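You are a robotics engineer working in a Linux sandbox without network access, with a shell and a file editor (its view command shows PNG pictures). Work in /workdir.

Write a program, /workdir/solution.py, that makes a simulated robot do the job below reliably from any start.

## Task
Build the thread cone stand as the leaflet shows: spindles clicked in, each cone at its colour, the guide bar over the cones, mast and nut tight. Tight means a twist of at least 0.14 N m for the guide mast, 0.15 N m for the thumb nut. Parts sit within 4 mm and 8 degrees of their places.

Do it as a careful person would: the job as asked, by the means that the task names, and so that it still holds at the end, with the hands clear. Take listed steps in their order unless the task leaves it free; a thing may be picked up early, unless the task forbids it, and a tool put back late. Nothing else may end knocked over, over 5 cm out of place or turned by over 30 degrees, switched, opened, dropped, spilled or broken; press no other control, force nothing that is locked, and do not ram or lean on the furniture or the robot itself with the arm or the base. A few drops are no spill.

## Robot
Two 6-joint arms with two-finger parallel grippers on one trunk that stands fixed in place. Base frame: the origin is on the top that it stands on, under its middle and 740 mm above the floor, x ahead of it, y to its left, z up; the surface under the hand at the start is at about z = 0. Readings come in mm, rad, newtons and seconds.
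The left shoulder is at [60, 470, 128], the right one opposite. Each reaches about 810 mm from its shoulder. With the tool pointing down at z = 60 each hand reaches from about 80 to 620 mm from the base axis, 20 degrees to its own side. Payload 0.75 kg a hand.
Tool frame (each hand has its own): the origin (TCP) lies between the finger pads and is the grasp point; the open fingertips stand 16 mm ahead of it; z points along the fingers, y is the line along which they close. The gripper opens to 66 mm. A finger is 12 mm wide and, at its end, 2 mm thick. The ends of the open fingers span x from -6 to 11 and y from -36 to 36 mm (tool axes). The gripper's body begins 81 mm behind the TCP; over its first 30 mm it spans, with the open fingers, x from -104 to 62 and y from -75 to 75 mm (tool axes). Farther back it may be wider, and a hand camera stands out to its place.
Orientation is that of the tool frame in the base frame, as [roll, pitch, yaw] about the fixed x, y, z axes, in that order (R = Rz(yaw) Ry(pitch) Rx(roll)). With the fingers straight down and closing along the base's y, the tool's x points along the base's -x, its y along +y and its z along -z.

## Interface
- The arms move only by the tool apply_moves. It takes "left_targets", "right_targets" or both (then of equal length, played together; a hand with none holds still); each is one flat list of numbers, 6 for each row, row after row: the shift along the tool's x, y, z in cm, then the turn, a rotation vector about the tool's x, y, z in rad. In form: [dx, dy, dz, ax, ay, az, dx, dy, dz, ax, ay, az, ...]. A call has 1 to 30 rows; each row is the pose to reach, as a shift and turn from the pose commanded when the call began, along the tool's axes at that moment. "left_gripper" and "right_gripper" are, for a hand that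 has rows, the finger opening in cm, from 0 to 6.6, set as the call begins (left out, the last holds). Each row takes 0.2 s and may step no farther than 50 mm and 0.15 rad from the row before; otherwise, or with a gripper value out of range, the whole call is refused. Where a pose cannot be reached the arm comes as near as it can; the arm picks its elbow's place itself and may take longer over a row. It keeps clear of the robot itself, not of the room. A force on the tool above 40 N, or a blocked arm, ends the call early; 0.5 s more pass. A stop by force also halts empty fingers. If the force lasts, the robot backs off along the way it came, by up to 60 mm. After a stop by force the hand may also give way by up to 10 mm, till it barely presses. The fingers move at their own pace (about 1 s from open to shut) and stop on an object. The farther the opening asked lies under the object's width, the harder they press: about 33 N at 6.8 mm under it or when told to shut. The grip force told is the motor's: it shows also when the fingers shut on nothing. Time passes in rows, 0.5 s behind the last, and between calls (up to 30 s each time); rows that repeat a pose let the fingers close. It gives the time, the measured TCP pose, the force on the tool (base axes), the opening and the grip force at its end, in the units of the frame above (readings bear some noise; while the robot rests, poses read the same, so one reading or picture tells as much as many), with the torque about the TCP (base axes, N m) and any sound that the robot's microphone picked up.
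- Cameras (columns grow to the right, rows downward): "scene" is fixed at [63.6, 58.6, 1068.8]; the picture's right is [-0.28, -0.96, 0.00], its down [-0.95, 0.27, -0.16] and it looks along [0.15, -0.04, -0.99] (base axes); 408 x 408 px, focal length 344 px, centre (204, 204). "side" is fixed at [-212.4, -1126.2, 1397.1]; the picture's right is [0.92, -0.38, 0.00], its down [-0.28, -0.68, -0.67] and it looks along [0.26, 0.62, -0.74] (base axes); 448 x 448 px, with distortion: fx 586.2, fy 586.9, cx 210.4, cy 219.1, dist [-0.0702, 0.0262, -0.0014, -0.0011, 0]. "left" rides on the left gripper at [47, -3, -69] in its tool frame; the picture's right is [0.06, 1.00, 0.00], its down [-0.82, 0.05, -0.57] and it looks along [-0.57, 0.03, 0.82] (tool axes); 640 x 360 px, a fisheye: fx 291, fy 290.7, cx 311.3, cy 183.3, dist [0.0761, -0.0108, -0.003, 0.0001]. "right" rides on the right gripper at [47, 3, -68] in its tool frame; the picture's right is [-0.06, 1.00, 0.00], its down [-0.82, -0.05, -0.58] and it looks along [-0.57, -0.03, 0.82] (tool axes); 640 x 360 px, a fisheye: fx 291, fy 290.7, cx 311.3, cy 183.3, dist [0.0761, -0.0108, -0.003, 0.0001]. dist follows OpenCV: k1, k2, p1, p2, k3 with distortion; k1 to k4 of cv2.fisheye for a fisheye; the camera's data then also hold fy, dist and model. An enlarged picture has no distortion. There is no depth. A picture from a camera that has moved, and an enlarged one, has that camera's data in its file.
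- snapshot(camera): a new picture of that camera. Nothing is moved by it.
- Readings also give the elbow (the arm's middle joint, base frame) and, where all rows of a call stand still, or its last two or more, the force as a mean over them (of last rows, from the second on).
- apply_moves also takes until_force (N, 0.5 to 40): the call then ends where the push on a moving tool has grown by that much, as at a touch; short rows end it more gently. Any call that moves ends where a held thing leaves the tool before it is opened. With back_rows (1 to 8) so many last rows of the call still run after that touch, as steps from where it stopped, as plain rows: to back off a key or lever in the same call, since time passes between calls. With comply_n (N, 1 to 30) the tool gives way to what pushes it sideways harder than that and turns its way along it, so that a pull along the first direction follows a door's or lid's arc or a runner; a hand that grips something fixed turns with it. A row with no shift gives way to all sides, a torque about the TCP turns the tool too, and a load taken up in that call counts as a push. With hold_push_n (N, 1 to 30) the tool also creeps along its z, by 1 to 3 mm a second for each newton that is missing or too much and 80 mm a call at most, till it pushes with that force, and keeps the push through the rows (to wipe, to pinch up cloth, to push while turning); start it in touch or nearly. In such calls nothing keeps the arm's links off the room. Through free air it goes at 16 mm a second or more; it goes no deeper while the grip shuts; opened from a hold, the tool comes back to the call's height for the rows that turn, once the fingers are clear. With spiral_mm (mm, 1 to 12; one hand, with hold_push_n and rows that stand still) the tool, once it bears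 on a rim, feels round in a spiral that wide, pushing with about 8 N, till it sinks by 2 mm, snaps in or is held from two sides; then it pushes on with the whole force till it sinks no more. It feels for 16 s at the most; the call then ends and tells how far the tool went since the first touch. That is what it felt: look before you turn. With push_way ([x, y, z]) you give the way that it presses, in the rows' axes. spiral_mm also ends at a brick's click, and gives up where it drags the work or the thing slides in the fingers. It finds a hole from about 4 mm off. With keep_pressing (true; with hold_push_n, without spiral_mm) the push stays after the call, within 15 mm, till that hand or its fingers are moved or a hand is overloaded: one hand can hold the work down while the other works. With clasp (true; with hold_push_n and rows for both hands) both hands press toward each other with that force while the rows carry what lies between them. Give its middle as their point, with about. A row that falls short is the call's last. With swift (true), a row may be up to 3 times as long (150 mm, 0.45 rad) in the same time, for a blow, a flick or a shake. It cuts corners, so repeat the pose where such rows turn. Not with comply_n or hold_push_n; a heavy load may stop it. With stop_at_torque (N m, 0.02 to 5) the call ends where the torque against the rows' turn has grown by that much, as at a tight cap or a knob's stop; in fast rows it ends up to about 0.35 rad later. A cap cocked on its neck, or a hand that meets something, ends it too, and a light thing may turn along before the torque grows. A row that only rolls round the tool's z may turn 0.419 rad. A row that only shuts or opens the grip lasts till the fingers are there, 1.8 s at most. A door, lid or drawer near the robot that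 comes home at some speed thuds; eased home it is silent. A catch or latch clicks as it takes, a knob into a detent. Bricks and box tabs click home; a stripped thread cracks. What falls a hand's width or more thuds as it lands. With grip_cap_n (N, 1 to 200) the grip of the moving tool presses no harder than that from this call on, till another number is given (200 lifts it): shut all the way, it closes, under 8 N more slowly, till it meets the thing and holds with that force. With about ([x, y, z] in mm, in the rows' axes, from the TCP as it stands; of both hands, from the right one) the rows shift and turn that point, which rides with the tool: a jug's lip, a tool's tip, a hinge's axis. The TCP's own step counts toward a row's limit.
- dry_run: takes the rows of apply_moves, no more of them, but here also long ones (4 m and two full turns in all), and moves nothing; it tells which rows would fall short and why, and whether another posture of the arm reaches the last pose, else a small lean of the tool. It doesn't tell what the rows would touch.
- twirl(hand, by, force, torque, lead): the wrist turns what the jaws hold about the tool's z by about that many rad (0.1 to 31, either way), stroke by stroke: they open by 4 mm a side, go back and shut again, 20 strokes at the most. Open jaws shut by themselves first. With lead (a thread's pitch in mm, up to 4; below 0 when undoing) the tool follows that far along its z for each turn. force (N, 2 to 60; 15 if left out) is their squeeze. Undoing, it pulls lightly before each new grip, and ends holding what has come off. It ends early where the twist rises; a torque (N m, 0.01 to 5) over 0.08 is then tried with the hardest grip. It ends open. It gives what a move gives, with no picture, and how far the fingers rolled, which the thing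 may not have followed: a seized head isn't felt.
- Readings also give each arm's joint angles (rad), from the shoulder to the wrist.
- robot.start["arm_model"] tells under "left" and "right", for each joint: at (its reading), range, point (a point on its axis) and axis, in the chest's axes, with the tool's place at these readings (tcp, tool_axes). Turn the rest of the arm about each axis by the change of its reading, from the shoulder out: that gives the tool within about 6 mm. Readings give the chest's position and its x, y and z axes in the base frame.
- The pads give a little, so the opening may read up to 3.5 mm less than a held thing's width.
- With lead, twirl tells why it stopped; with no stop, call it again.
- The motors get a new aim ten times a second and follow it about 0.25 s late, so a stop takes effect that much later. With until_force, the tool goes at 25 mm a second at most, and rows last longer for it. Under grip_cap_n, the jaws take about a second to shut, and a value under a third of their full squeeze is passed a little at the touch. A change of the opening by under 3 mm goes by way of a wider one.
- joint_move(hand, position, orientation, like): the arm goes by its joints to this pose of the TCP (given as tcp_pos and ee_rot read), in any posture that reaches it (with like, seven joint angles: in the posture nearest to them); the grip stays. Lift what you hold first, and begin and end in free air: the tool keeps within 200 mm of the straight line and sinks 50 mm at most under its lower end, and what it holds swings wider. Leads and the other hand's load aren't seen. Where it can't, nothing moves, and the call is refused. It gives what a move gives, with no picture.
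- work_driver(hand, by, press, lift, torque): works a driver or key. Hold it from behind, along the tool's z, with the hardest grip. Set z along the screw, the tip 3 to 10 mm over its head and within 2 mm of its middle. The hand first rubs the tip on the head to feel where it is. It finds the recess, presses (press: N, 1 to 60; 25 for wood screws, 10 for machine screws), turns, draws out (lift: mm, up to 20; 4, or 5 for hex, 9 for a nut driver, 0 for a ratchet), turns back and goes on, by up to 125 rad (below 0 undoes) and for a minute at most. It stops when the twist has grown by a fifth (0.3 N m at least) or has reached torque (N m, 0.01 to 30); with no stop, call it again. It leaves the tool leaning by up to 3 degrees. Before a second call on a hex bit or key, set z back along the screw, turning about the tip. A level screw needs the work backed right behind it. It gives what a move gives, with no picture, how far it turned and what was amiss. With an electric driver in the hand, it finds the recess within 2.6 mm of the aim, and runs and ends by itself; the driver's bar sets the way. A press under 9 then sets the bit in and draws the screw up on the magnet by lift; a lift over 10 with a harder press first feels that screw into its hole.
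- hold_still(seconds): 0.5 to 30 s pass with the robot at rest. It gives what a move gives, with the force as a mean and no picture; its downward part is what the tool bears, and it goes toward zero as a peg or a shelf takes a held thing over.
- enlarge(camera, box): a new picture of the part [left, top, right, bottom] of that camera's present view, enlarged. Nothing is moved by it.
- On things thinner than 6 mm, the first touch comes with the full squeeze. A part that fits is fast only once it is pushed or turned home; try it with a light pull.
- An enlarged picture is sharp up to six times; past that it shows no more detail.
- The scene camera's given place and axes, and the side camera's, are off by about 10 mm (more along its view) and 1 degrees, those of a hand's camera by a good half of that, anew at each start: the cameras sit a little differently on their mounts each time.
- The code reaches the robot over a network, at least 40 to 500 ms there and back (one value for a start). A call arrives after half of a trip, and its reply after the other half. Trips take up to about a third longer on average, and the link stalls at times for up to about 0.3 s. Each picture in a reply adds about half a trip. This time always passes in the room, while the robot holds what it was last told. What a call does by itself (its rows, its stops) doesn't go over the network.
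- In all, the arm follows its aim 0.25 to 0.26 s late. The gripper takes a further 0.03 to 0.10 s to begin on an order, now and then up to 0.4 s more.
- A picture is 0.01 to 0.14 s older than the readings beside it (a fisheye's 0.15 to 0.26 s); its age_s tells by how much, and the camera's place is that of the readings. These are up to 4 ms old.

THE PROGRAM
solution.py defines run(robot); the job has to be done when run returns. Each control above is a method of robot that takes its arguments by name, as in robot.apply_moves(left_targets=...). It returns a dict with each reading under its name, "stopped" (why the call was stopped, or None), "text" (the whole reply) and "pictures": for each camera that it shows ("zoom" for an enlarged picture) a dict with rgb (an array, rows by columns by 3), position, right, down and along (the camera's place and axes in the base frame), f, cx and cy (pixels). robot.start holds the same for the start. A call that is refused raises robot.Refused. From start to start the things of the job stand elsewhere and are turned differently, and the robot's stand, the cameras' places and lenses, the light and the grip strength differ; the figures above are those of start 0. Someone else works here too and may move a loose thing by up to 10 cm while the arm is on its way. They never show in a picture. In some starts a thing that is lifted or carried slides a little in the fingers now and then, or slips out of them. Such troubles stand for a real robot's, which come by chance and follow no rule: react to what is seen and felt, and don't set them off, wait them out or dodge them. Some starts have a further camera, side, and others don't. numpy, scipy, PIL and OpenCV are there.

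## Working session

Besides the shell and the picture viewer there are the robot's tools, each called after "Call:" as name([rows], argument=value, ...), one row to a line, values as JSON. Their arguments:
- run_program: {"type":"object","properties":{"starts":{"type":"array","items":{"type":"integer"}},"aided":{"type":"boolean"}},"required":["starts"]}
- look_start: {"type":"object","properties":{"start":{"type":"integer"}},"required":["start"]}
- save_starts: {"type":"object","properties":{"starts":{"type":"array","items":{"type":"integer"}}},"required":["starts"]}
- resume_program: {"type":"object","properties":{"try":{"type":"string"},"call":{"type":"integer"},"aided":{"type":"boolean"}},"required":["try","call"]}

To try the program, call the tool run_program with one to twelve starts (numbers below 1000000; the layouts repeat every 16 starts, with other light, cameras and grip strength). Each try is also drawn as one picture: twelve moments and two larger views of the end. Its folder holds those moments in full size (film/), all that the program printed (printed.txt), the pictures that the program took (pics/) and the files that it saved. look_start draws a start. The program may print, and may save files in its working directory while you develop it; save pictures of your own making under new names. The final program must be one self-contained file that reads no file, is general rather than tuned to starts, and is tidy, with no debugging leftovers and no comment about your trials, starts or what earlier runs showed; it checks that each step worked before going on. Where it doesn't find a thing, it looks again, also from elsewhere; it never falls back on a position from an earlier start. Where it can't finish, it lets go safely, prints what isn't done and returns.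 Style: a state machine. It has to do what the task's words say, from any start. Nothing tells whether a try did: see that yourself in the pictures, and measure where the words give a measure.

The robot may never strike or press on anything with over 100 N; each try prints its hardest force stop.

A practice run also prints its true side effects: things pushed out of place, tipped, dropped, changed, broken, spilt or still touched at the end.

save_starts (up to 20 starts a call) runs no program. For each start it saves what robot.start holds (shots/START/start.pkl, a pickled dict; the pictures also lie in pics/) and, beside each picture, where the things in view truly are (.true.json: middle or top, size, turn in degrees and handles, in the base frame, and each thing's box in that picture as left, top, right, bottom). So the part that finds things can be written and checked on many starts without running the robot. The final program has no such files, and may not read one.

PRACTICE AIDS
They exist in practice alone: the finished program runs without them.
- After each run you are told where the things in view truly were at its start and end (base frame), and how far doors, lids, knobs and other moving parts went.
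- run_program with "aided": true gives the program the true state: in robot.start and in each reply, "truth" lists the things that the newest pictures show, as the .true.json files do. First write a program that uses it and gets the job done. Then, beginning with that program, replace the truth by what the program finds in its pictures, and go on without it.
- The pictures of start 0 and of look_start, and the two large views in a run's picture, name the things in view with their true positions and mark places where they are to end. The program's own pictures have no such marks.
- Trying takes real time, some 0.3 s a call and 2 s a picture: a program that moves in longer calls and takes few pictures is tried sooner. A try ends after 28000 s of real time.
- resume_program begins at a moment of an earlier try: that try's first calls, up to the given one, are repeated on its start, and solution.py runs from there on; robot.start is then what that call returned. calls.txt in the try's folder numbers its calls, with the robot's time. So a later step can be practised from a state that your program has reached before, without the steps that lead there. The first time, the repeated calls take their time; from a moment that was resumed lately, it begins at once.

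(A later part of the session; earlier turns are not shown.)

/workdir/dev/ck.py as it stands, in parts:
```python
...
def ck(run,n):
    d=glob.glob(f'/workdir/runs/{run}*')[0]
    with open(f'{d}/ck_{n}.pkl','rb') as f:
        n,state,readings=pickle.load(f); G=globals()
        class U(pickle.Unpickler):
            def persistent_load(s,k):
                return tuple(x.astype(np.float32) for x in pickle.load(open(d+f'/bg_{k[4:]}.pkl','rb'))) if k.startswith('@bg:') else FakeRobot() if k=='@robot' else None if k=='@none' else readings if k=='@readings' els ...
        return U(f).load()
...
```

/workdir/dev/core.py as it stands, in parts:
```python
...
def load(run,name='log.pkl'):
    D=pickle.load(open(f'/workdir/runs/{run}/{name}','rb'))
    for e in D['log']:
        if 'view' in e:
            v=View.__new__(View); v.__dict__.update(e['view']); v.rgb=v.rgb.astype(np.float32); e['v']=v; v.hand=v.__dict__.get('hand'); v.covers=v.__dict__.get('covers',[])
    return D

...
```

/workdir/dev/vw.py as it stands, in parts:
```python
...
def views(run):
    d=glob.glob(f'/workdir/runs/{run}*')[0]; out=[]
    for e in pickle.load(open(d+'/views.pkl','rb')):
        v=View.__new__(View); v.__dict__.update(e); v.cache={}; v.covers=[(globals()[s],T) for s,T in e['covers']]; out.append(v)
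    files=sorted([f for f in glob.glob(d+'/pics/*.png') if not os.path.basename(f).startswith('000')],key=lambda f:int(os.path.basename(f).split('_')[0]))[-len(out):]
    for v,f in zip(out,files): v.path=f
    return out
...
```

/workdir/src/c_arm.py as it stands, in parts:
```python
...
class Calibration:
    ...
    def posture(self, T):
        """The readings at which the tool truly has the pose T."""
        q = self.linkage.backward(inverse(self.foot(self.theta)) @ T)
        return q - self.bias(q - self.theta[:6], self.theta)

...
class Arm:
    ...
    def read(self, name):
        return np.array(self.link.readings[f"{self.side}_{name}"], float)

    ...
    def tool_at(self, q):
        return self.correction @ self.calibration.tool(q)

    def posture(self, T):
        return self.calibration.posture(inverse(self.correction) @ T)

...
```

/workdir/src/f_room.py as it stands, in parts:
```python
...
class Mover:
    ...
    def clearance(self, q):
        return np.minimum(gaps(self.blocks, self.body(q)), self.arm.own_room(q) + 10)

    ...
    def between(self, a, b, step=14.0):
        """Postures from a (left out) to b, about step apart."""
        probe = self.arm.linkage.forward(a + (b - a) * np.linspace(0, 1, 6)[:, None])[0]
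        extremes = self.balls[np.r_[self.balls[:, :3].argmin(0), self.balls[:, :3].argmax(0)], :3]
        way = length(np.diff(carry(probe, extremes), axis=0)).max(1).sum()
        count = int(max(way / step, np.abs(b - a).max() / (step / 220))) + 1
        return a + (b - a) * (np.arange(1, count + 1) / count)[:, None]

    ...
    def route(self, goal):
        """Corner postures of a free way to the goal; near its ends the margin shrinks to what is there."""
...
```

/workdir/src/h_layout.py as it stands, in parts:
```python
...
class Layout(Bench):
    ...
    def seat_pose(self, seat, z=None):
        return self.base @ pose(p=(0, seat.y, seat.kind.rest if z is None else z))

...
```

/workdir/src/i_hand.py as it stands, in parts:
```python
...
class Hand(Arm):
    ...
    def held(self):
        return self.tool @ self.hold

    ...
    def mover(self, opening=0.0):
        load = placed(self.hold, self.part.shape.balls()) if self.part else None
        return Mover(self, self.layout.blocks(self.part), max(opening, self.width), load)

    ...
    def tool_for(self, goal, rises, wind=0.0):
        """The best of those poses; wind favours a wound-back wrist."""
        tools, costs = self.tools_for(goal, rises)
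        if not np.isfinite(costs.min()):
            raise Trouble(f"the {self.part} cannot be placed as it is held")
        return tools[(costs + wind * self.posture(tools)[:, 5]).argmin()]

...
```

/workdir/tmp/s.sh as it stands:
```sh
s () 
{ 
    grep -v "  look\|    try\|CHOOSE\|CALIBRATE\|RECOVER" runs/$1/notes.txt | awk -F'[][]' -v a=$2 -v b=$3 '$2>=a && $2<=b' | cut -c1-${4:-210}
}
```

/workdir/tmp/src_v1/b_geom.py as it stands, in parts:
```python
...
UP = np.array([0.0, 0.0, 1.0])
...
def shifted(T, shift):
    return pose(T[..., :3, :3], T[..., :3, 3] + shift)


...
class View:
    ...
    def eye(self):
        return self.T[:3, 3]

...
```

View /workdir/tmp/a84.png

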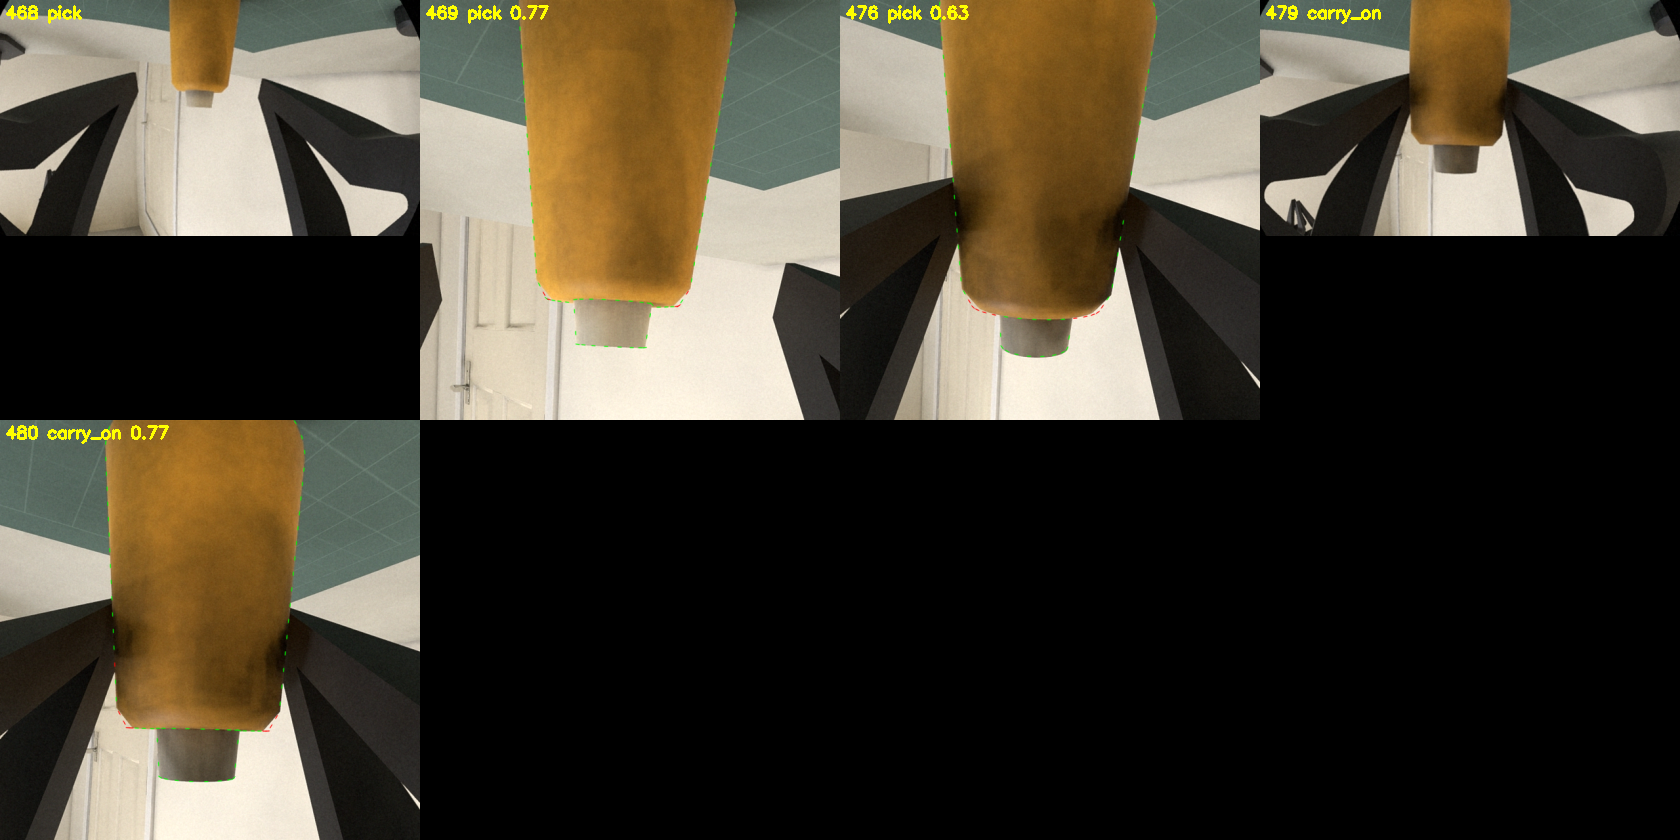

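View /workdir/tmp/a.png

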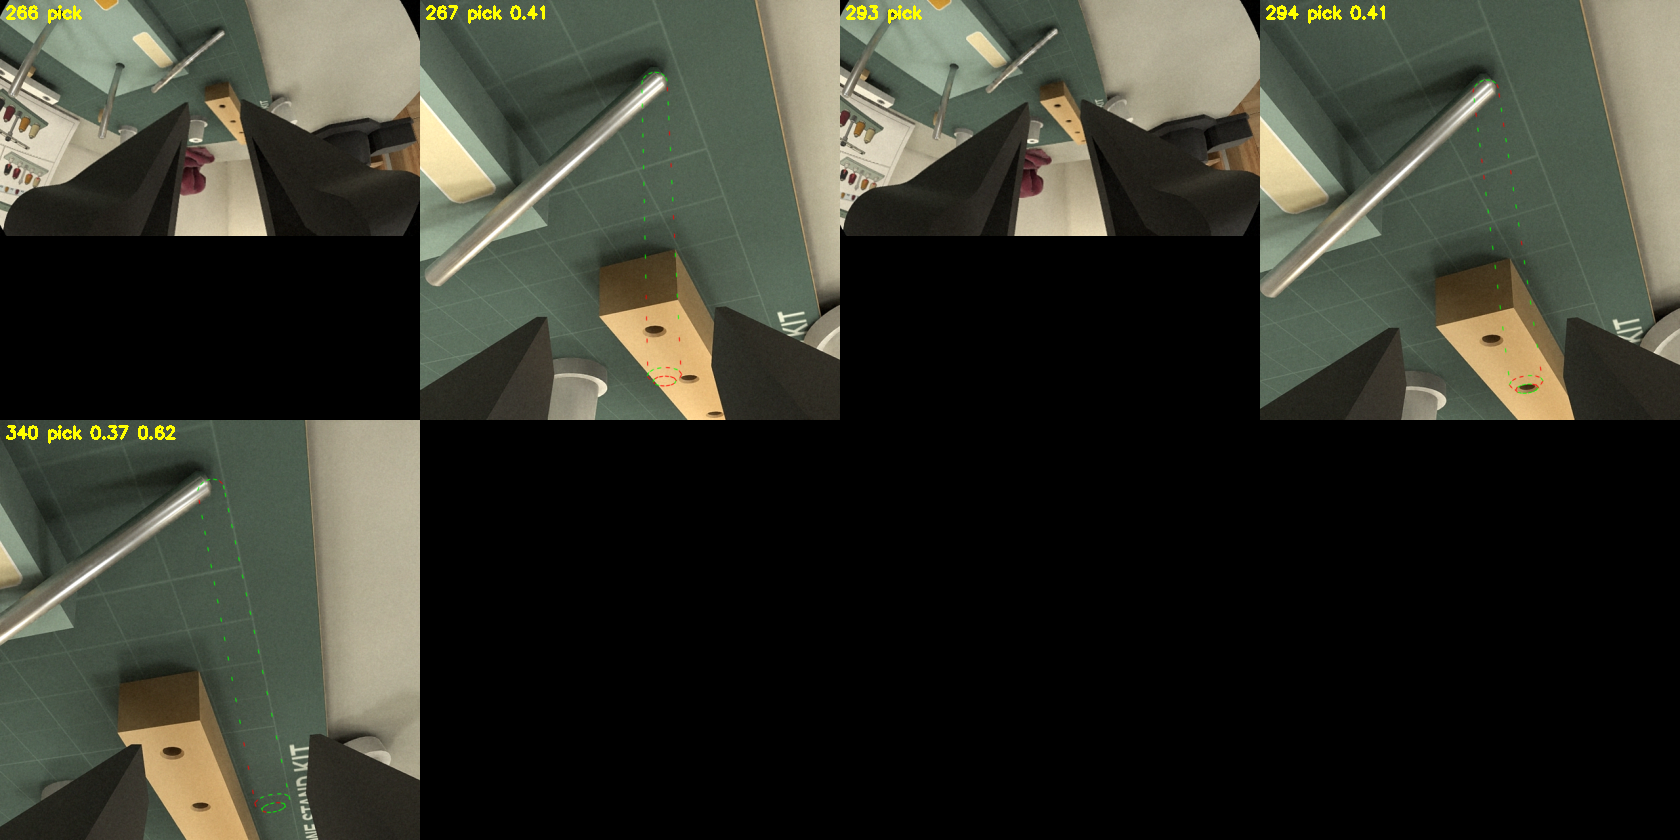

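```bash
cd /workdir/dev; cat ck.py; ls ../runs/033_start84/ck_4*; grep -n "amber\|cream\|red cone\|black cone" ../runs/033_start84/notes.txt | cut -c1-330 | head -8
```

```text
from core import *
import os
class FakeRobot:
    Refused=Exception
def ck(run,n):
    d=glob.glob(f'/workdir/runs/{run}*')[0]
    with open(f'{d}/ck_{n}.pkl','rb') as f:
        n,state,readings=pickle.load(f); G=globals()
        class U(pickle.Unpickler):
            def persistent_load(s,k):
                return tuple(x.astype(np.float32) for x in pickle.load(open(d+f'/bg_{k[4:]}.pkl','rb'))) if k.startswith('@bg:') else FakeRobot() if k=='@robot' else None if k=='@none' else readings if k=='@readings' else Bench().pictures if k=='@pictures' else KINDS[k[6:]] if k.startswith('@kind:') else G[k]
        return U(f).load()
def cks(run): return sorted(int(f.split('_')[-1][:-4]) for f in glob.glob(f'/workdir/runs/{run}*/ck_*.pkl'))
def before(run,n): return ck(run,max(k for k in cks(run) if k<=n))
../runs/033_start84/ck_4.pkl
../runs/033_start84/ck_400.pkl
../runs/033_start84/ck_402.pkl
../runs/033_start84/ck_411.pkl
../runs/033_start84/ck_42.pkl
../runs/033_start84/ck_423.pkl
../runs/033_start84/ck_425.pkl
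../runs/033_start84/ck_427.pkl
../runs/033_start84/ck_436.pkl
../runs/033_start84/ck_439.pkl
../runs/033_start84/ck_441.pkl
../runs/033_start84/ck_465.pkl
../runs/033_start84/ck_476.pkl
../runs/033_start84/ck_477.pkl
../runs/033_start84/ck_480.pkl
../runs/033_start84/ck_493.pkl
../runs/033_start84/ck_495.pkl
../runs/033_start84/ck_497.pkl
5:[16]   stock 23s lost | cream cone:[ 118.1 -306.1  0.3],0 amber cone:[ 359.2 -236.3  10.6],0 red cone:[ 276.7 -195.4  9.3],1 black cone:[ 343.7 -155.6  8.3],2 rack:[248.8 350.5  9.5],0 bar:[445.1 57.5 21.4],0 mast:[429.5 257.6  9.6],0 adapter:[330.4 459.2 10.4],0 adapter:[328.2 395.1  9.3],1 adapter:[479.6 317.1  9.6],1 adapte
181:[300]     try cream cone 0.81 [ 118.1 -306.1    0.4] 0
182:[300]     try amber cone 0.76 [ 358.9 -236.1   11.8] 0
183:[300]     try red cone 0.78 [ 276.8 -195.5    9.3] 1
184:[300]     try black cone 0.60 [ 341.8 -154.7    8.1] 3
246:[402] PICK t=772 real 824 right red cone -> red cone at -50 mm h=56 lean=15
262:[427] PICK t=823 real 885 right black cone -> black cone at -118 mm h=56 lean=15
269:[437] DROPPED black cone [ 335.  -137.   139.8]
```

```bash
cd /workdir/dev; cat > q1.py <<'E'
from ck import *
np.set_printoptions(precision=2,suppress=True,linewidth=200)
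job=ck('033_start84',476); h=job.hand; L=job.layout; seat=job.transfer.seat; kind=seat.kind
print('q',h.q,'cmd-q',(h.command-h.q)*1000,'force',h.force,'crank',h.linkage.crank)
print('tool',h.tool[:3,3],'held',h.held[:3,3])
drop=kind.entry-kind.rest
tool=h.tool_for(L.seat_pose(seat),[drop/2,drop+h.HOVER]); hover=shifted(tool,(drop+h.HOVER)*UP)
h.correction=np.eye(4); print('held uncorrected',h.held[:3,3])
m=h.mover(); way=m.route(h.posture(hover))
for q in way: print(q,h.tool_at(q)[:3,3],m.clearance(q))
for q in m.between(way[0],way[1],6)[:12]: print('  ',q,(h.tool_at(q)@h.hold)[:3,3],m.clearance(q))
j2=ck('033_start84',477); h2=j2.hand; print('after',h2.q,h2.tool[:3,3],h2.force,h2.read('ft_torque'))
print([(str(p),p.T[:3,3]) for p in L.parts if p.kind.name=='cone'])
for n in (465,): 
    j=ck('033_start84',n); print(j.hands[0].force)
E
OMP_NUM_THREADS=1 timeout 300 python q1.py
```

```text
q [-1.19  1.17  0.39  0.21  0.56 -0.38] cmd-q [  1.32  -4.25 -31.12  -1.76   9.28   3.42] force [-3.6 12.4  0.3] crank 0.1959445489123593
tool [ 359.73 -231.79   93.55] held [ 361.69 -235.88   36.51]
held uncorrected [ 361.92 -236.14   36.12]
[-1.19  1.17  0.39  0.21  0.56 -0.38] [ 359.99 -232.07   93.15] 26.985797882080078
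[-1.2   0.91  0.45  0.15  0.84 -0.3 ] [ 344.41 -191.41  214.64] 60.0
[-0.43 -0.04  2.03 -1.15  1.12  1.72] [318.33 172.25 202.86] 52.8785200598889
[-0.57  0.06  2.02 -1.24  0.96  1.76] [311.72 120.72 173.04] 18.20753631591797
   [-1.19  1.16  0.39  0.21  0.57 -0.37] [ 361.6  -234.81   41.31] 32.19362258911133
   [-1.19  1.15  0.39  0.21  0.58 -0.37] [ 361.23 -233.44   46.5 ] 37.36582565307617
   [-1.19  1.14  0.39  0.21  0.59 -0.37] [ 360.83 -232.01   51.68] 42.40431509039965
   [-1.19  1.12  0.4   0.2   0.6  -0.36] [ 360.39 -230.54   56.85] 44.50624569155117
   [-1.19  1.11  0.4   0.2   0.62 -0.36] [ 359.92 -229.02   62.  ] 46.807579330001346
   [-1.2   1.1   0.4   0.2   0.63 -0.36] [ 359.41 -227.45   67.15] 49.29318694232265
   [-1.2   1.09  0.4   0.2   0.64 -0.35] [ 358.87 -225.83   72.29] 51.415170477572886
   [-1.2   1.08  0.41  0.19  0.65 -0.35] [ 358.29 -224.17   77.41] 53.43849107368878
   [-1.2   1.07  0.41  0.19  0.66 -0.35] [ 357.68 -222.45   82.52] 55.64819801550691
   [-1.2   1.06  0.41  0.19  0.67 -0.34] [ 357.03 -220.69   87.62] 58.03194738969714
   [-1.2   1.05  0.41  0.19  0.69 -0.34] [ 356.35 -218.88   92.71] 60.0
   [-1.2   1.04  0.42  0.18  0.7  -0.34] [ 355.64 -217.02   97.78] 60.0
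after [-1.19  1.13  0.46  0.19  0.69 -0.34] [ 353.1  -211.21   71.61] [-3.5 10.4  0.7] [0.12 0.05 0.03]
[('cream cone', array([ 118.1 , -306.15,    0.31])), ('amber cone', array([ 359.5 , -236.07,    9.31])), ('red cone', array([312.07,  16.36,  33.  ])), ('black cone', array([-66.36, -82.3 ,  24.83]))]
[ 0.5 -0.4 -0.3]
```

```bash
cd /workdir/dev; cat > q2.py <<'E'
import glob,pickle,numpy as np
from core import *
for d in sorted(glob.glob('/workdir/runs/03[0-3]_*')):
    try: V=pickle.load(open(d+'/views.pkl','rb'))
    except Exception as e: print(d,e); continue
    low=sorted([(round(v['q'][2],2),v['n'],v['state']) for v in V if v.get('q') is not None])[:3]
    lowp=sorted([(round(v['q'][4],2),v['n'],v['state']) for v in V if v.get('q') is not None])[:1]
    print(d[-11:],int(d[-2:])%16,*low,'| pitch',*lowp)
E
OMP_NUM_THREADS=1 timeout 300 python q2.py | sed 's/np.float64//g'; grep -h "PICK.*amber" ../runs/030_start52/notes.txt ../runs/031_start68/notes.txt
```

```text
030_start51 3 ((0.34), 551, 'inspect') ((0.34), 552, 'inspect') ((0.34), 553, 'straighten') | pitch ((0.45), 145, 'pick')
030_start52 4 ((0.39), 420, 'pick') ((0.49), 30, 'calibrate') ((0.73), 572, 'inspect') | pitch ((0.24), 413, 'pick')
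030_start53 5 ((0.34), 628, 'inspect') ((0.34), 629, 'inspect') ((0.37), 696, 'inspect') | pitch ((0.49), 37, 'calibrate')
030_start56 8 ((0.4), 592, 'inspect') ((0.4), 593, 'inspect') ((0.4), 594, 'straighten') | pitch ((0.48), 34, 'calibrate')
030_start57 9 ((0.51), 16, 'calibrate') ((0.82), 545, 'place') ((0.82), 546, 'place') | pitch ((0.46), 34, 'calibrate')
030_start60 12 ((0.5), 19, 'calibrate') ((0.95), 425, 'place') ((0.95), 426, 'place') | pitch ((0.46), 39, 'calibrate')
030_start61 13 ((0.48), 16, 'calibrate') ((0.89), 184, 'pick') ((0.94), 57, 'place') | pitch ((0.47), 36, 'calibrate')
030_start63 15 ((0.5), 681, 'inspect') ((0.5), 682, 'inspect') ((0.5), 683, 'straighten') | pitch ((0.44), 35, 'calibrate')
030_start64 0 ((0.43), 16, 'calibrate') ((0.47), 750, 'inspect') ((0.47), 751, 'inspect') | pitch ((0.47), 34, 'calibrate')
030_start65 1 ((0.56), 17, 'calibrate') ((0.75), 535, 'place') ((0.75), 536, 'place') | pitch ((0.44), 37, 'calibrate')
031_start59 11 ((0.51), 17, 'calibrate') ((0.97), 60, 'place') ((0.97), 61, 'place') | pitch ((0.49), 37, 'calibrate')
031_start62 14 ((0.46), 13, 'calibrate') ((0.48), 576, 'inspect') ((0.48), 577, 'inspect') | pitch ((0.46), 31, 'calibrate')
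031_start66 2 ((0.68), 17, 'calibrate') ((0.73), 502, 'place') ((0.73), 503, 'place') | pitch ((0.46), 37, 'calibrate')
031_start67 3 ((0.5), 16, 'calibrate') ((0.5), 637, 'inspect') ((0.5), 638, 'inspect') | pitch ((0.46), 35, 'calibrate')
031_start68 4 ((0.45), 472, 'pick') ((0.47), 29, 'calibrate') ((0.7), 629, 'inspect') | pitch ((0.25), 465, 'pick')
031_start69 5 ((0.36), 682, 'inspect') ((0.36), 683, 'inspect') ((0.36), 684, 'straighten') | pitch ((0.47), 35, 'calibrate')
031_start70 6 ((0.61), 16, 'calibrate') ((0.98), 439, 'place') ((0.98), 440, 'place') | pitch ((0.48), 36, 'calibrate')
031_start71 7 ((0.42), 17, 'calibrate') ((0.97), 57, 'place') ((0.97), 58, 'place') | pitch ((0.44), 37, 'calibrate')
031_start72 8 ((0.39), 614, 'inspect') ((0.39), 615, 'inspect') ((0.39), 616, 'straighten') | pitch ((0.48), 35, 'calibrate')
031_start73 9 ((0.42), 16, 'calibrate') ((0.82), 427, 'place') ((0.82), 428, 'place') | pitch ((0.47), 34, 'calibrate')
032_start74 10 ((0.5), 19, 'calibrate') ((0.97), 426, 'place') ((0.97), 427, 'place') | pitch ((0.47), 39, 'calibrate')
032_start75 11 ((0.61), 19, 'calibrate') ((0.99), 59, 'place') ((0.99), 60, 'place') | pitch ((0.47), 39, 'calibrate')
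032_start76 12 ((0.4), 15, 'calibrate') ((0.98), 55, 'place') ((0.98), 56, 'place') | pitch ((0.48), 35, 'calibrate')
032_start77 13 ((0.56), 18, 'calibrate') ((0.58), 421, 'pick') ((0.95), 73, 'place') | pitch ((0.29), 411, 'pick')
032_start78 14 ((0.57), 16, 'calibrate') ((0.71), 212, 'pick') ((0.76), 104, 'inspect') | pitch ((0.46), 34, 'calibrate')
032_start79 15 ((0.42), 625, 'inspect') ((0.42), 626, 'inspect') ((0.42), 627, 'straighten') | pitch ((0.42), 31, 'calibrate')
032_start80 0 ((0.37), 13, 'calibrate') ((0.76), 107, 'inspect') ((0.76), 108, 'inspect') | pitch ((0.47), 31, 'calibrate')
032_start81 1 ((0.72), 16, 'calibrate') ((0.72), 770, 'place') ((0.72), 771, 'place') | pitch ((0.44), 36, 'calibrate')
032_start82 2 ((0.74), 19, 'calibrate') ((0.78), 442, 'place') ((0.78), 443, 'place') | pitch ((0.47), 39, 'calibrate')
032_start83 3 ((0.54), 16, 'calibrate') ((0.75), 120, 'inspect') ((0.75), 121, 'inspect') | pitch ((0.46), 35, 'calibrate')
033_start84 4 ((0.32), 479, 'carry_on') ((0.32), 480, 'carry_on') ((0.39), 476, 'pick') | pitch ((0.29), 468, 'pick')
033_start85 5 ((0.34), 805, 'inspect') ((0.34), 806, 'inspect') ((0.34), 807, 'straighten') | pitch ((0.5), 34, 'calibrate')
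033_start86 6 ((0.6), 17, 'calibrate') ((0.96), 758, 'free_up') ((0.96), 759, 'free_up') | pitch ((0.49), 37, 'calibrate')
033_start87 7 ((0.61), 19, 'calibrate') ((0.97), 639, 'place') ((0.97), 640, 'place') | pitch ((0.44), 39, 'calibrate')
033_start88 8 ((0.55), 16, 'calibrate') ((0.73), 103, 'inspect') ((0.73), 104, 'inspect') | pitch ((0.49), 20, 'calibrate')
033_start89 9 ((0.51), 16, 'calibrate') ((0.94), 18, 'calibrate') ((0.94), 26, 'calibrate') | pitch ((0.48), 34, 'calibrate')
033_start90 10 ((0.55), 20, 'calibrate') ((0.97), 59, 'place') ((0.97), 60, 'place') | pitch ((0.39), 550, 'pick')
033_start91 11 ((0.48), 15, 'calibrate') ((1.06), 661, 'inspect') ((1.06), 662, 'inspect') | pitch ((0.48), 35, 'calibrate')
033_start92 12 ((0.41), 30, 'calibrate') ((0.9), 451, 'free_up') ((0.97), 69, 'place') | pitch ((0.4), 574, 'pick')
033_start93 13 ((0.47), 16, 'calibrate') ((0.87), 588, 'free_up') ((1.0), 80, 'place') | pitch ((0.45), 36, 'calibrate')
[409] PICK t=768 real 899 left amber cone -> amber cone at +50 mm h=56 lean=60
[461] PICK t=802 real 930 left amber cone -> amber cone at +50 mm h=56 lean=60
```

```bash
cd /workdir; cat src/j_survey.py; sed -n 1,150p src/g_shapes.py
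```

```text
# ---------------------------------------------------------------- finding things

TABLE = ((-100, 600), (-620, 600))


def table_view(link, camera):
    """A sharp picture of the table, pieced together from enlarged parts of a fixed camera's view."""
    view = link.picture(camera)
    points = grid(*(np.arange(*limits, 20) for limits in TABLE), [0, 90])
    uv = view.project(points)
    uv = uv[view.inside(uv)]
    zoom, low = 1.05 / view.scale(points.mean(0)), uv.min(0)
    counts = np.ceil(np.ptp(uv, axis=0) / view.size * zoom - 0.2)
    side = np.ceil((np.ptp(uv, axis=0) / counts).max()) + 3
    corners = np.clip(low + grid(*map(np.arange, counts)) * (side - 3), 0, view.size - side).round()
    coarse = cv2.resize(view.rgb, None, fx=zoom, fy=zoom, interpolation=cv2.INTER_CUBIC).clip(0, 255)
    view.rgb, view.size = coarse.copy(), np.array(coarse.shape[1::-1])
    view.focal, view.centre = view.focal * zoom, view.centre * zoom
    for corner in corners:
        if ((uv > corner) & (uv < corner + side)).all(1).sum() > 12:
            tile = link.picture(camera, [*corner, *(corner + side)])
            scale = view.focal / tile.focal
            warp = np.c_[np.diag(scale), view.centre - scale * tile.centre]
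            sharp = cv2.warpAffine(tile.rgb, warp, coarse.shape[1::-1], flags=cv2.INTER_CUBIC, borderMode=cv2.BORDER_REPLICATE)
            inside = cv2.warpAffine(np.ones(tile.rgb.shape[:2], np.float32), warp, coarse.shape[1::-1]) > 0.99
            view.rgb[inside] = (sharp[inside] * np.median((coarse[inside] + 1) / (sharp[inside].clip(0) + 1), 0)).clip(0, 255)
    return view


def colour_misfit(seen, wanted):
    """How unlike logarithmic colours are to a wanted one; brightness counts less than hue."""
    off = seen - np.log(np.asarray(wanted, np.float32) + 10)
    brightness = off.mean(-1)
    return np.hypot(length(off - brightness[..., None]) / 0.12, brightness / 0.45)


class Finder:
    """Finds things in one located view."""

    SURE, EXPECTED = 0.45, 0.37

    def __init__(self, layout, view):
        self.layout, self.view = layout, view
        smooth = cv2.GaussianBlur(view.rgb, (0, 0), 1.0)
        self.colours = np.log(smooth * np.exp(np.log(BASE_COLOUR) - layout.base_colour(view)) + 10).astype(np.float32)
        self.scale = view.scale(view.on_level(view.size / 2, 0.0))
        small = cv2.resize(smooth, None, fx=0.25 / self.scale, fy=0.25 / self.scale, interpolation=cv2.INTER_AREA).astype(np.uint8)
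        ground = cv2.resize(cv2.medianBlur(small, 37), smooth.shape[1::-1]).astype(np.float32)
        self.odd = np.minimum(length(np.log(smooth + 20) - np.log(ground + 20)) / 0.25, 1)
        self.news = np.ones_like(self.odd)
        spots = grid(*(np.arange(*limits, 3) for limits in TABLE), [0])
        spots = spots[view.inside(view.project(spots), -20) & (unit(spots - view.eye) @ view.T[:3, 2] > 0.5)]
        self.spots = spots[gaps(layout.fixtures(), np.c_[spots + 10 * UP, np.full(len(spots), 3.0)][:, None]) > 0]

    def colour(self, points):
        return np.median(sample(self.colours, self.view.project(points)), -2)

    def known(self):
        """1 where the picture shows a thing that is known."""
        known = np.zeros_like(self.odd)
        for shape, T in self.layout.solids():
            points = carry(T, shape.hull)
            if shape is not BASE and (carry(inverse(self.view.T), points)[:, 2] > 10).all():
                cv2.fillConvexPoly(known, cv2.convexHull(self.view.project(points).round().astype(np.int32)), 1)
        return known

    def compare(self, colours, known):
        """Marks as news what differs from an earlier picture, or was covered in it."""
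        change = self.colours - colours
        change = length(change - cv2.blur(change, (151, 151))) / 0.1
        self.news = np.maximum(np.clip(change - 0.5, 0, 1), known).astype(np.float32)

    def stances(self, shape, tilts, raised=0.0):
        """Ways for a shape to rest, also on the mat's edge: each some poses over the origin, and spots to shift them to."""
        local, beyond = carry(inverse(self.layout.mat), self.spots)[:, :2], self.layout.off_mat(self.spots)
        spots = self.spots + np.outer(self.layout.level(self.spots) + raised, UP)
        stances = []
        for tilt in np.radians(tilts):
            if 0 < tilt < 1:
                for azimuth in np.arange(4) * np.pi / 2:
                    outward = about(2, azimuth)[:2, 0]
                    at_edge = (np.abs(local @ outward - MAT_HALF @ np.abs(outward) - 7) < 12) & (beyond < 19)
                    stances.append(([shape.resting(0, 0, 0, azimuth + yaw_of(self.layout.mat), tilt)], self.spots[at_edge]))
            elif np.sin(tilt) < 0.1 and isinstance(shape, Round):
                stances.append(([shape.resting(0, 0, 0, 0, tilt)], spots[(beyond < 0) | (beyond > shape.radius_at(0.1) - 5)]))
            else:
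                azimuths = np.linspace(0, 2 * np.pi, int(2 * np.pi * shape.reach / 10), endpoint=False)
                stances.append(([shape.resting(0, 0, 0, azimuth, tilt) for azimuth in azimuths], spots))
                for slope in np.array([-1, 1]) * MAT_TOP / shape.height if tilt and shape.height > 30 else ():
                    across = self.spots[np.abs(beyond) < shape.height / 2]
                    stances.append(([shape.resting(0, 0, 0, azimuth, tilt + slope) for azimuth in azimuths], across))
        return stances

    def guesses(self, part, stances, weight=1.0):
        """Poses at which the part's outline and colour show, the likeliest first."""
        view, shape, evidence = self.view, part.shape, weight * self.odd * (1 - self.known())
        if part.colour:
            evidence *= np.clip(2 - colour_misfit(self.colours, part.colour), 0, 1).astype(np.float32)
        size = int(np.clip(1.5 * shape.radius_at(0.1) * self.scale, 5, 40))
        nearby, filled, guesses = cv2.blur(evidence, (size, size)), [], []
        for poses, spots in stances:
            spots = spots[sample(nearby, view.project(spots + carry(poses[0], shape.middle))) > 0.12]
            filled += [(T, spots, sample(evidence, view.project(spots[:, None] + carry(T, shape.body))).mean(1)) for T in poses]
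        least = max([0.2] + [0.35 * share.max(initial=0) for _, _, share in filled])
        for T, spots, share in filled:
            kept = np.argsort(-share)[:min((share > least).sum(), 30000 // len(filled))]
            spots, share = spots[kept], share[kept]
            cell = np.unique(np.floor(spots[:, :2] / (0.2 * view.eye[2])), axis=0, return_inverse=True)[1].ravel()
            for k in np.unique(cell):
                poses = shifted(T, spots[cell == k])
                sighting = Sighting(shape, shifted(T, spots[cell == k].mean(0)), view, whole=True)
                merit = sighting.likeness(poses, 2.0) / max(sighting.weights.sum(), 1) + 0.15 * share[cell == k]
                for _ in range(4):
                    best = merit.argmax()
                    guesses.append((merit[best], poses[best]))
                    merit[length(poses[:, :3, 3] - poses[best, :3, 3]) < shape.radius] = -1
        poses = np.array([T for merit, T in sorted(guesses, key=lambda guess: -guess[0]) if merit > 0.3]).reshape(-1, 4, 4)[:300]
        return poses[gaps([b for other, T in self.layout.solids() for b in other.blocks(T)], placed(poses, shape.balls())) > -6.5]

    def shown(self, shape, T):
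        """The share of a shape's edges that this view would show."""
        return Sighting(shape, T, self.view).weights.sum() / max(Sighting(shape, T, self.view, whole=True).weights.sum(), 1)

    def fit(self, part, T):
        """The score of the pose near T that suits the picture best, and that pose."""
        shape = part.shape
        T, agreed, _ = fit_shape(shape, T, shape.wobble(T, 2.5, 0.05), [self.view], 300)
        score = (agreed + likeness(shape, T, self.view, 0.8)) / 2 * min(self.shown(shape, T) + 0.25, 1)
        if part.colour:
            score -= 0.2 * max(colour_misfit(self.colour(carry(T, shape.body)), part.colour) - 0.6, 0)
        misled = sum(kind is part.kind and shape.apart(T, other) < 15 for kind, other in self.layout.misled)
        return score - 0.04 * misled ** 2, T

    def find(self, parts, guesses, least=SURE):
        """Gives lost parts of one look the best of the guessed poses that are borne out."""
        shape, tried, fits = parts[0].shape, [], []
        self.view.covers = self.layout.solids()
        taken = [carry(part.T, shape.middle) for part in self.layout.parts if part.shape is shape and part.T is not None]
        for T in guesses:
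            middle = carry(T, shape.middle)
            if sum(length(middle - other) < max(shape.radius, 15) for other in tried) < 3 and len(tried) < 4 + 4 * len(parts):
                tried.append(middle)
                fits.append(self.fit(parts[0], T))
        for score, T in sorted(fits, key=lambda fit: -fit[0]):
            lost, middle = [part for part in parts if part.T is None], carry(T, shape.middle)
            if lost and score > least and all(length(middle - other) > 1.6 * shape.radius for other in taken):
                lost[0].T, lost[0].doubt = T, 3.0
                taken.append(middle)

    def clutter(self):
        """Posts that cover the big coloured things beside the mat."""
        x, y = (np.arange(low - 100, high + 100, 5) for low, high in TABLE)
        points = grid(x, y, [30])
        uv = self.view.project(points)
        hues = sample(self.colours, uv)
        hues -= hues.mean(1, keepdims=True)
        beyond = self.layout.off_mat(points)
        beside = self.view.inside(uv) & (beyond > 0) & (sample(self.known(), uv) < 0.5)
        coloured = beside & (length(hues - np.median(hues[beside & (beyond < 60)], 0)) > 0.3)
        coloured = cv2.morphologyEx(coloured.reshape(len(x), len(y)).astype(np.uint8), cv2.MORPH_CLOSE, np.ones((3, 3)))
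        depth = 5 * cv2.distanceTransform(np.pad(coloured, 1), cv2.DIST_L2, 5)[1:-1, 1:-1].ravel()
        open_, posts = (depth > 31) & (beyond < 150), []
        while open_.any() and len(posts) < 10:
            k = np.where(open_, depth - 0.1 * beyond, -np.inf).argmax()
            posts.append(post(*points[k, :2], depth[k] + 8, min(depth[k] + 10, 65)))
            open_ &= length(points - points[k]) > depth[k]
        return posts


class Surveyor:
    """Keeps the layout up to date from pictures of the table."""

    DOUBT = np.diag(np.r_[[15.0] * 3, [0.02] * 3] ** 2)

    def __init__(self, layout):
        self.layout = layout
        self.cameras, self.backgrounds = {}, {}

    def anchor(self, view, doubt):
        """Finds base and mat for the first time, and reads the labels. False if they do not show."""
        layout, told = self.layout, view.T
        score, layout.base = layout.search_base(view, flat_pose(300, 0, 0), 200, span(np.pi, 0.04))
        if score > 0.6 and layout.fit_marks(view, np.sqrt(np.diag(doubt))):
            layout.fit_edges(view, doubt)
            layout.mat = layout.search_mat(view)[1]
            _, base, on_base, on_mat = layout.fit_edges(view, doubt, 4.0, (7, 7, 4, 2.5))
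            if on_base > 25 and on_mat > 100:
                back = pose(about(2, difference(told, view.T)[5]))
                back = shifted(back, (told[:3, 3] - carry(back, view.eye)) * [1, 1, 0])
                layout.base, layout.mat, view.T = back @ base, back @ layout.mat, back @ view.T
                self.read_labels(Finder(layout, view))
                return True
        layout.base = layout.mat = None
        return False

    def read_labels(self, finder):
        seen = np.array([finder.colour(carry(self.layout.base, grid(span(3, 3) - 38, span(12, 4) + y, [BASE_TOP]))) for y in SEATS])
        order = linear_sum_assignment(np.array([colour_misfit(seen, colour) for colour in THREAD_COLOURS.values()]).T)[1]
        self.layout.list_seats({y: list(THREAD_COLOURS)[k] for y, k in zip(SEATS, order)})

    def follow_base(self, view):
        """Finds the base again, in a view whose pose is known."""
        layout = self.layout
        score, base = layout.search_base(view, layout.base, 120, span(0.8, 0.04))
        if score > 0.6 and BASE.apart(base, layout.base) > 8:
            layout.move_base(base)
        _, base, on_base, _ = layout.fit_edges(view, 0.01 * self.DOUBT, 3.0, (7, 7, 4, 2.5))
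        if on_base > 25:
            layout.move_base(base)

    def survey(self, camera, view):
        """Takes in a fixed camera's picture."""
        layout = self.layout
        if camera in self.cameras:
            view.T = self.cameras[camera]
            self.follow_base(view)
        elif not (self.anchor(view, self.DOUBT) if layout.base is None else layout.locate(view, self.DOUBT) is not None):
            return
        self.cameras[camera] = view.T
        finder = Finder(layout, view)
        if camera in self.backgrounds:
            finder.compare(*self.backgrounds[camera])
        self.take_stock(finder, camera in self.backgrounds)
        self.backgrounds.setdefault(camera, (finder.colours, finder.known()))
        if camera == "scene":
            layout.clutter = finder.clutter()

    def wanted(self):
        """The lost parts, in groups that look alike."""
        lost = self.layout.lost()
        return [[part for part in lost if str(part) == look] for look in dict.fromkeys(map(str, lost))]

    def places(self, parts):
        """Where parts may stand that are not on the table: in the rack or, once handled, on an open seat."""
        layout, kind, rack = self.layout, parts[0].kind, self.layout.part("rack").T
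        places = [rack @ pose(p=(0, y, 4)) for y in RACK_HOLES] if kind.name == "spindle" and rack is not None else []
        seats = [seat for seat in layout.seats if seat.kind is kind and not seat.part and any(part.failures for part in parts)]
        return places + [layout.seat_pose(seat, kind.rest + kind.thread) for seat in seats]

    def take_stock(self, finder, may_have_fallen):
        """Checks the loose parts in view, and looks for those that are lost or have gone."""
        layout, gone = self.layout, {}
        for part in layout.parts:
            finder.view.covers = layout.solids(part)
            if part.T is not None and not part.seat and finder.shown(part.shape, part.T) > 0.6:
                score, T = finder.fit(part, part.T)
                if score < finder.EXPECTED or part.shape.apart(T, part.T) > 6:
                    gone[part], part.T = part.T, None
        for parts in self.wanted():
            finder.find(parts, self.places(parts), finder.EXPECTED)
            if any(part.T is None for part in parts):
                kind, raised = parts[0].kind, 0.0 if parts[0].failures else parts[0].kind.raised
                finder.find(parts, finder.guesses(parts[0], finder.stances(kind.shape, kind.usual, raised)))
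        for parts in self.wanted() if may_have_fallen else ():
            kind = parts[0].kind
            finder.find(parts, finder.guesses(parts[0], finder.stances(kind.shape, kind.fallen), finder.news))
        for part, T in gone.items():
            if part.T is None:
                part.T = T
        layout.note_holders()


# ---------------------------------------------------------------- shapes, and fitting them to pictures

class Solid:
    """A shape that stands on its origin. It looks the same after each of its turns about z."""

    def __init__(self, radius, height, turns):
        self.radius, self.height = radius, height
        self.middle, self.reach = UP * height / 2, np.hypot(radius, height / 2)
        self.turns = pose(about(2, turns))

    def resting(self, x, y, level, azimuth=0.0, tilt=0.0):
        """Its pose on a level surface with its middle over x, y and its top tilted toward the azimuth."""
        R = about(2, azimuth) @ about(1, tilt)
        return pose(R, np.r_[np.array([x, y]) - (R @ self.middle)[:2], level - (self.corners @ R[2]).min()])

    def overturned(self, T):
        return T @ pose(about(0, np.pi), self.height * UP)

    def wobble(self, T, doubt, most=0.12):
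        """Likely nudges of the solid where it rests, if its place is known to about doubt (mm)."""
        hinges = [T[:3, k] * min(0.6 * doubt / lever, most) for k, lever in self.levers.items()]
        return freedom(T, carry(T, self.middle), np.diag([doubt, doubt, min(doubt, 2.0)]), hinges)

    def apart(self, A, B):
        """How far the solid's ends lie apart in two poses."""
        return length(carry(A, self.ends) - carry(B, self.ends)).max(-1)


class Slab(Solid):
    """A box that is long in y, with rings (y, radius) drawn on its top."""

    def __init__(self, width, long, height, rings=()):
        super().__init__(np.hypot(width, long) / 2, height, [0, np.pi])
        self.half, self.rings = np.array([width, long, height]) / 2, rings
        self.corners = self.middle + grid(*[(-1, 1)] * 3) * self.half
        self.ends = np.array([(0, -long / 2, 0), (0, long / 2, 0), (0, 0, height)], float)
        self.hull, self.levers = self.corners, {0: 2 * long, 1: long, 2: long / 2}
        self.body = grid(np.array([-0.3, 0.3]) * width, np.linspace(-0.47, 0.47, 10) * long, [height])

    def radius_at(self, z):
        return self.half[0] + 0 * z

    def outline(self, eye):
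        points, tangents, contour = [], [], []
        seen = np.sign(eye - self.middle) * (np.abs(eye - self.middle) > self.half)
        for along in range(3):
            i, j = (along + 1) % 3, (along + 2) % 3
            count = int(np.clip(2 * self.half[along] / 2.5, 2, 44))
            for a, b in grid((-1, 1), (-1, 1)):
                if seen[i] == a or seen[j] == b:
                    run = np.zeros((count, 3))
                    run[:, along], run[:, i], run[:, j] = cells(1, count / 2), a, b
                    points.append(self.middle + run * self.half), tangents.append(np.eye(3)[along] + 0 * run)
                    contour.append(np.full(count, (seen[i] == a) != (seen[j] == b)))
        for y, radius in self.rings if eye[2] > self.height + 0.2 * length(eye) else ():
            radial = ring(16)
            points.append(radius * radial + (0, y, self.height)), tangents.append(np.cross(UP, radial))
            contour.append(np.ones(16, bool))
        return (np.concatenate(column) for column in (points, tangents, contour))

    def hides(self, eye, points, margin=0.0):
        sight = unit(eye - points) + 1e-9
        low, high = ((self.middle + side * (self.half + margin) - points) / sight for side in (-1, 1))
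        enters, leaves = np.minimum(low, high).max(1), np.maximum(low, high).min(1)
        return (leaves > np.maximum(enters, 0.7)) & (enters < length(eye - points))

    def blocks(self, T):
        return [block(T @ pose(p=self.middle), self.half)]

    def balls(self):
        radius = 1.2 * self.half[2]
        spots = grid(np.array([-1, 1]) * (self.half[0] - 0.7 * radius), span(self.half[1] - radius, 12), [self.half[2]])
        return np.c_[spots, np.full(len(spots), radius)]


def ring(count):
    angles = np.linspace(0, 2 * np.pi, int(count), endpoint=False)
    return np.c_[np.cos(angles), np.sin(angles), 0 * angles]


class Round(Solid):
    """A solid of revolution about z. The profile (radius, z) runs from the foot to the top."""

    def __init__(self, profile, bores=(), cuts=(), crease=0.85):
        self.profile = np.array([(0, profile[0][1]), *profile, (0, profile[-1][1])], float)
        super().__init__(*self.profile.max(0), np.arange(36) * np.pi / 18)
        self.bores, self.crease = bores, crease
        self.corners = np.array([(side * radius, 0, z) for radius, z in self.profile for side in (-1, 1)])
        self.ends = np.outer([0, self.height], UP)
        self.hull = np.concatenate([radius * ring(8) + z * UP for radius, z in self.profile[1:-1]])
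        self.body = np.concatenate([0.7 * self.radius_at(z) * ring(5) + z * UP for z in self.height * np.array([0.15, 0.3, 0.5, 0.8])])
        self.levers = {0: self.reach, 1: self.reach}
        self.cuts = (0, *cuts, self.height)
        run = unit(np.diff(self.profile, axis=0))
        self.normals = np.c_[run[:, 1], -run[:, 0]]

    def radius_at(self, z):
        return np.interp(z, self.profile[:, 1] + 1e-4 * np.arange(len(self.profile)), self.profile[:, 0])

    def holds(self, points, margin=0.0):
        z = points[..., 2]
        within = np.hypot(points[..., 0], points[..., 1]) < self.radius_at(np.clip(z, 0.01, self.height - 0.01)) + margin
        return within & (z > -margin) & (z < self.height + margin)

    def outline(self, eye):
        """Points of the edges that may show from the eye, their tangents, and whether they lie on the contour."""
        points, tangents, contour = [], [], []

        def facing(k, radial, point):
            return ((eye - point) * (self.normals[k, 0] * radial + self.normals[k, 1] * UP)).sum(-1) > 0

        for k, (radius, z) in enumerate(self.profile[1:-1]):
            radial = ring(np.clip(2.2 * radius, 12, 36))
            circle = radius * radial + z * UP
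            below, above = facing(k, radial, circle), facing(k + 1, radial, circle)
            convex = self.normals[k, 0] * self.normals[k + 1, 1] > self.normals[k, 1] * self.normals[k + 1, 0]
            shown = (below != above) & convex | below & above & (self.normals[k] @ self.normals[k + 1] < self.crease)
            points.append(circle[shown]), tangents.append(np.cross(UP, radial[shown])), contour.append((below != above)[shown])
        for radius, z in self.bores:
            if (eye[2] - z) * (1 if z else -1) > 0.25 * length(eye):
                radial = ring(np.clip(2.2 * radius, 12, 36))
                points.append(radius * radial + z * UP), tangents.append(np.cross(UP, radial)), contour.append(radial[:, 0] > 2)
        for (r0, z0), (r1, z1), (outward, upward) in zip(self.profile, self.profile[1:], self.normals):
            cosine = (outward * r0 + upward * (z0 - eye[2])) / max(outward * np.hypot(eye[0], eye[1]), 1e-9)
            if z1 - z0 > 2.5 and abs(cosine) < 0.97:
                count = int(np.clip((z1 - z0) / 3.5, 2, 16))
                share = (np.arange(count)[:, None] + 0.5) / count
                for angle in np.arctan2(eye[1], eye[0]) + np.arccos(cosine) * np.array([-1, 1]):
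                    radial = np.array([np.cos(angle), np.sin(angle), 0])
                    a, b = r0 * radial + z0 * UP, r1 * radial + z1 * UP
                    points.append(a + (b - a) * share), tangents.append(unit(b - a) + 0 * share), contour.append(share[:, 0] > 0)
        points, tangents, contour = (np.concatenate(column) for column in (points, tangents, contour))
        shown = ~self.hides(eye, points, -0.25)
        return points[shown], tangents[shown], contour[shown]

    def hides(self, eye, points, margin=0.0):
        """Whether the solid stands between the eye and the points."""
        sight = unit(eye - points)
        beyond = np.maximum(((self.middle - points) * sight).sum(-1) - self.reach, 0)
        steps = np.minimum(beyond[:, None] + np.linspace(0.7, 2 * self.reach, 70), length(eye - points)[:, None])
        return self.holds(points[:, None] + sight[:, None] * steps[..., None], margin).any(1)

    def blocks(self, T):
        """Cylinders that cover the solid."""
        levels = self.cuts
        radii = [self.radius_at(np.linspace(a + 0.1, b - 0.1, 12)).max() for a, b in zip(levels, levels[1:])]
        return [block(T @ pose(p=(0, 0, (a + b) / 2)), (r, r, (b - a) / 2), True) for a, b, r in zip(levels, levels[1:], radii)]
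```

```bash
cd /workdir/dev; N=4 python vw.py 033_start90 300-306 330-335 378-384 425-429 2>&1 | tail -3; cp ../tmp/a.png ../tmp/a90.png; N=4 python vw.py 033_start92 286-289 310-312 470-480 582-588 617-621 2>&1 | tail; . ../tmp/s.sh; cd ..; s 033_start92 440 625 200 | grep -v "INSPECT\|LET_GO\|feed\|lower\|click" | head -50
```

```text
[445]   stock 2s lost |
[445] FREE_UP t=844 real 950 
[449]   fit SPINDLE 0.52 moved [ 3.9 -3.4 -1.4] [ 1.2 -0.   0.5] at [62.  99.8 12.3] [ 0.9 57.2] sd [0.5, 0.61, 1.26]
[453]   settle  gl60.1,136.9,28.3 
[456] SURVEY t=878 real 975 
[473]   stock 2s lost |
[473] PICK t=886 real 1013 left spindle -> spindle at -50 mm h=44 lean=-45
[477]   fit SPINDLE 0.53 moved [-0.1  2.3  3.7] [-5.6 -0.   1. ] at [101.9 101.8  16. ] [-0.  57.2] sd [0.08, 0.88, 0.42]
[479]   settle  gl102.4,149.9,28.7 
[480]   shut 0.0 19.1
[480] TROUBLE the fingers did not close on the spindle
[482] SURVEY t=916 real 1026 
[499]   stock 3s lost | spindle:[324.7 -83.  12.5],91
[499] PICK t=925 real 1054 right spindle -> None h=44 lean=60
[502]   fit SPINDLE 0.41 moved [6.4 5.7 1.2] [ 0.6  0.4 -2.2] at [69.3 26.4 13.8] [ 26. -51.] sd [0.11, 0.19, 0.5]
[506]   settle  gl90.7,-18.3,23.4 st92.3,-15.8,23.8 st91.5,-16.4,23.0 
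[507]   shut 4.9 24.4
[509]   fit SPINDLE 0.60 moved [-0.7  1.4 -0.5] [1.5 0.7 0.5] at [68.9 27.9 43.9] [ 26.2 -50.9] sd [0.26, 0.39, 0.89]
[509] SET_DOWN t=954 real 1070 
[512]   fit SPINDLE 0.48 moved [-0.5  0.1 -0.1] [-0.1  0.   0.2] at [  -7.4 -179.6   43.2] [ -0.4 -57.3] sd [0.09, 0.34, 0.77]
[518] FREE_UP t=970 real 1087 
[520]   fit SPINDLE 0.47 moved [ 1.7 -1.   3.1] [ 0.4 -0.  -0.7] at [  -5.8 -179.7   14.5] [ -1.6 -57.3] sd [0.07, 0.22, 0.57]
[524]   settle  gl-5.6,-174.1,29.5 
[527] SURVEY t=989 real 1104 
[543]   stock 3s lost | spindle:[ 250.8 -361.5  10.9],90
[543] FREE_UP t=994 real 1126 
[547]   fit SPINDLE 0.50 moved [ 1.4 -2.2  0. ] [-0.3  0.   2.1] at [ -11.4 -259.8   10.9] [-0.  57.3] sd [0.26, 0.06, 2.12]
[551]   settle  gl6.7,-222.7,24.9 
[554] SURVEY t=1039 real 1158 
[570]   stock 4s lost |
[570] PICK t=1045 real 1208 left spindle -> None h=44 lean=-45
[575]   fit SPINDLE 0.49 moved [ 3.7 -0.9 -0.4] [2.3 0.  0.9] at [-119.7 -195.    10.5] [-0.9 57.3] sd [0.2, 1.3, 0.48]
[587]   settle  gl-122.3,-147.8,26.5 st-122.1,-147.5,25.9 st-121.8,-147.9,25.8 st-121.5,-148.4,26.7 st-123.0,-149.2,27.0 
[588]   shut 0.0 18.9
[588] TROUBLE the fingers did not close on the spindle
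[591] SURVEY t=1086 real 1230 
[609]   stock 2s lost |
[609] PICK t=1100 real 1264 left spindle -> None h=44 lean=-45
[616]   fit SPINDLE 0.49 moved [ 0.4 -0.7  0.6] [ 0.5  0.  -0.1] at [-119.5 -195.5   11.1] [-0.8 57.2] sd [0.14, 0.9, 0.39]
[620]   settle  gl-122.5,-149.7,28.3 
[621]   shut 0.0 19.1
[621] TROUBLE the fingers did not close on the spindle
[624] SURVEY t=1136 real 1281 
```

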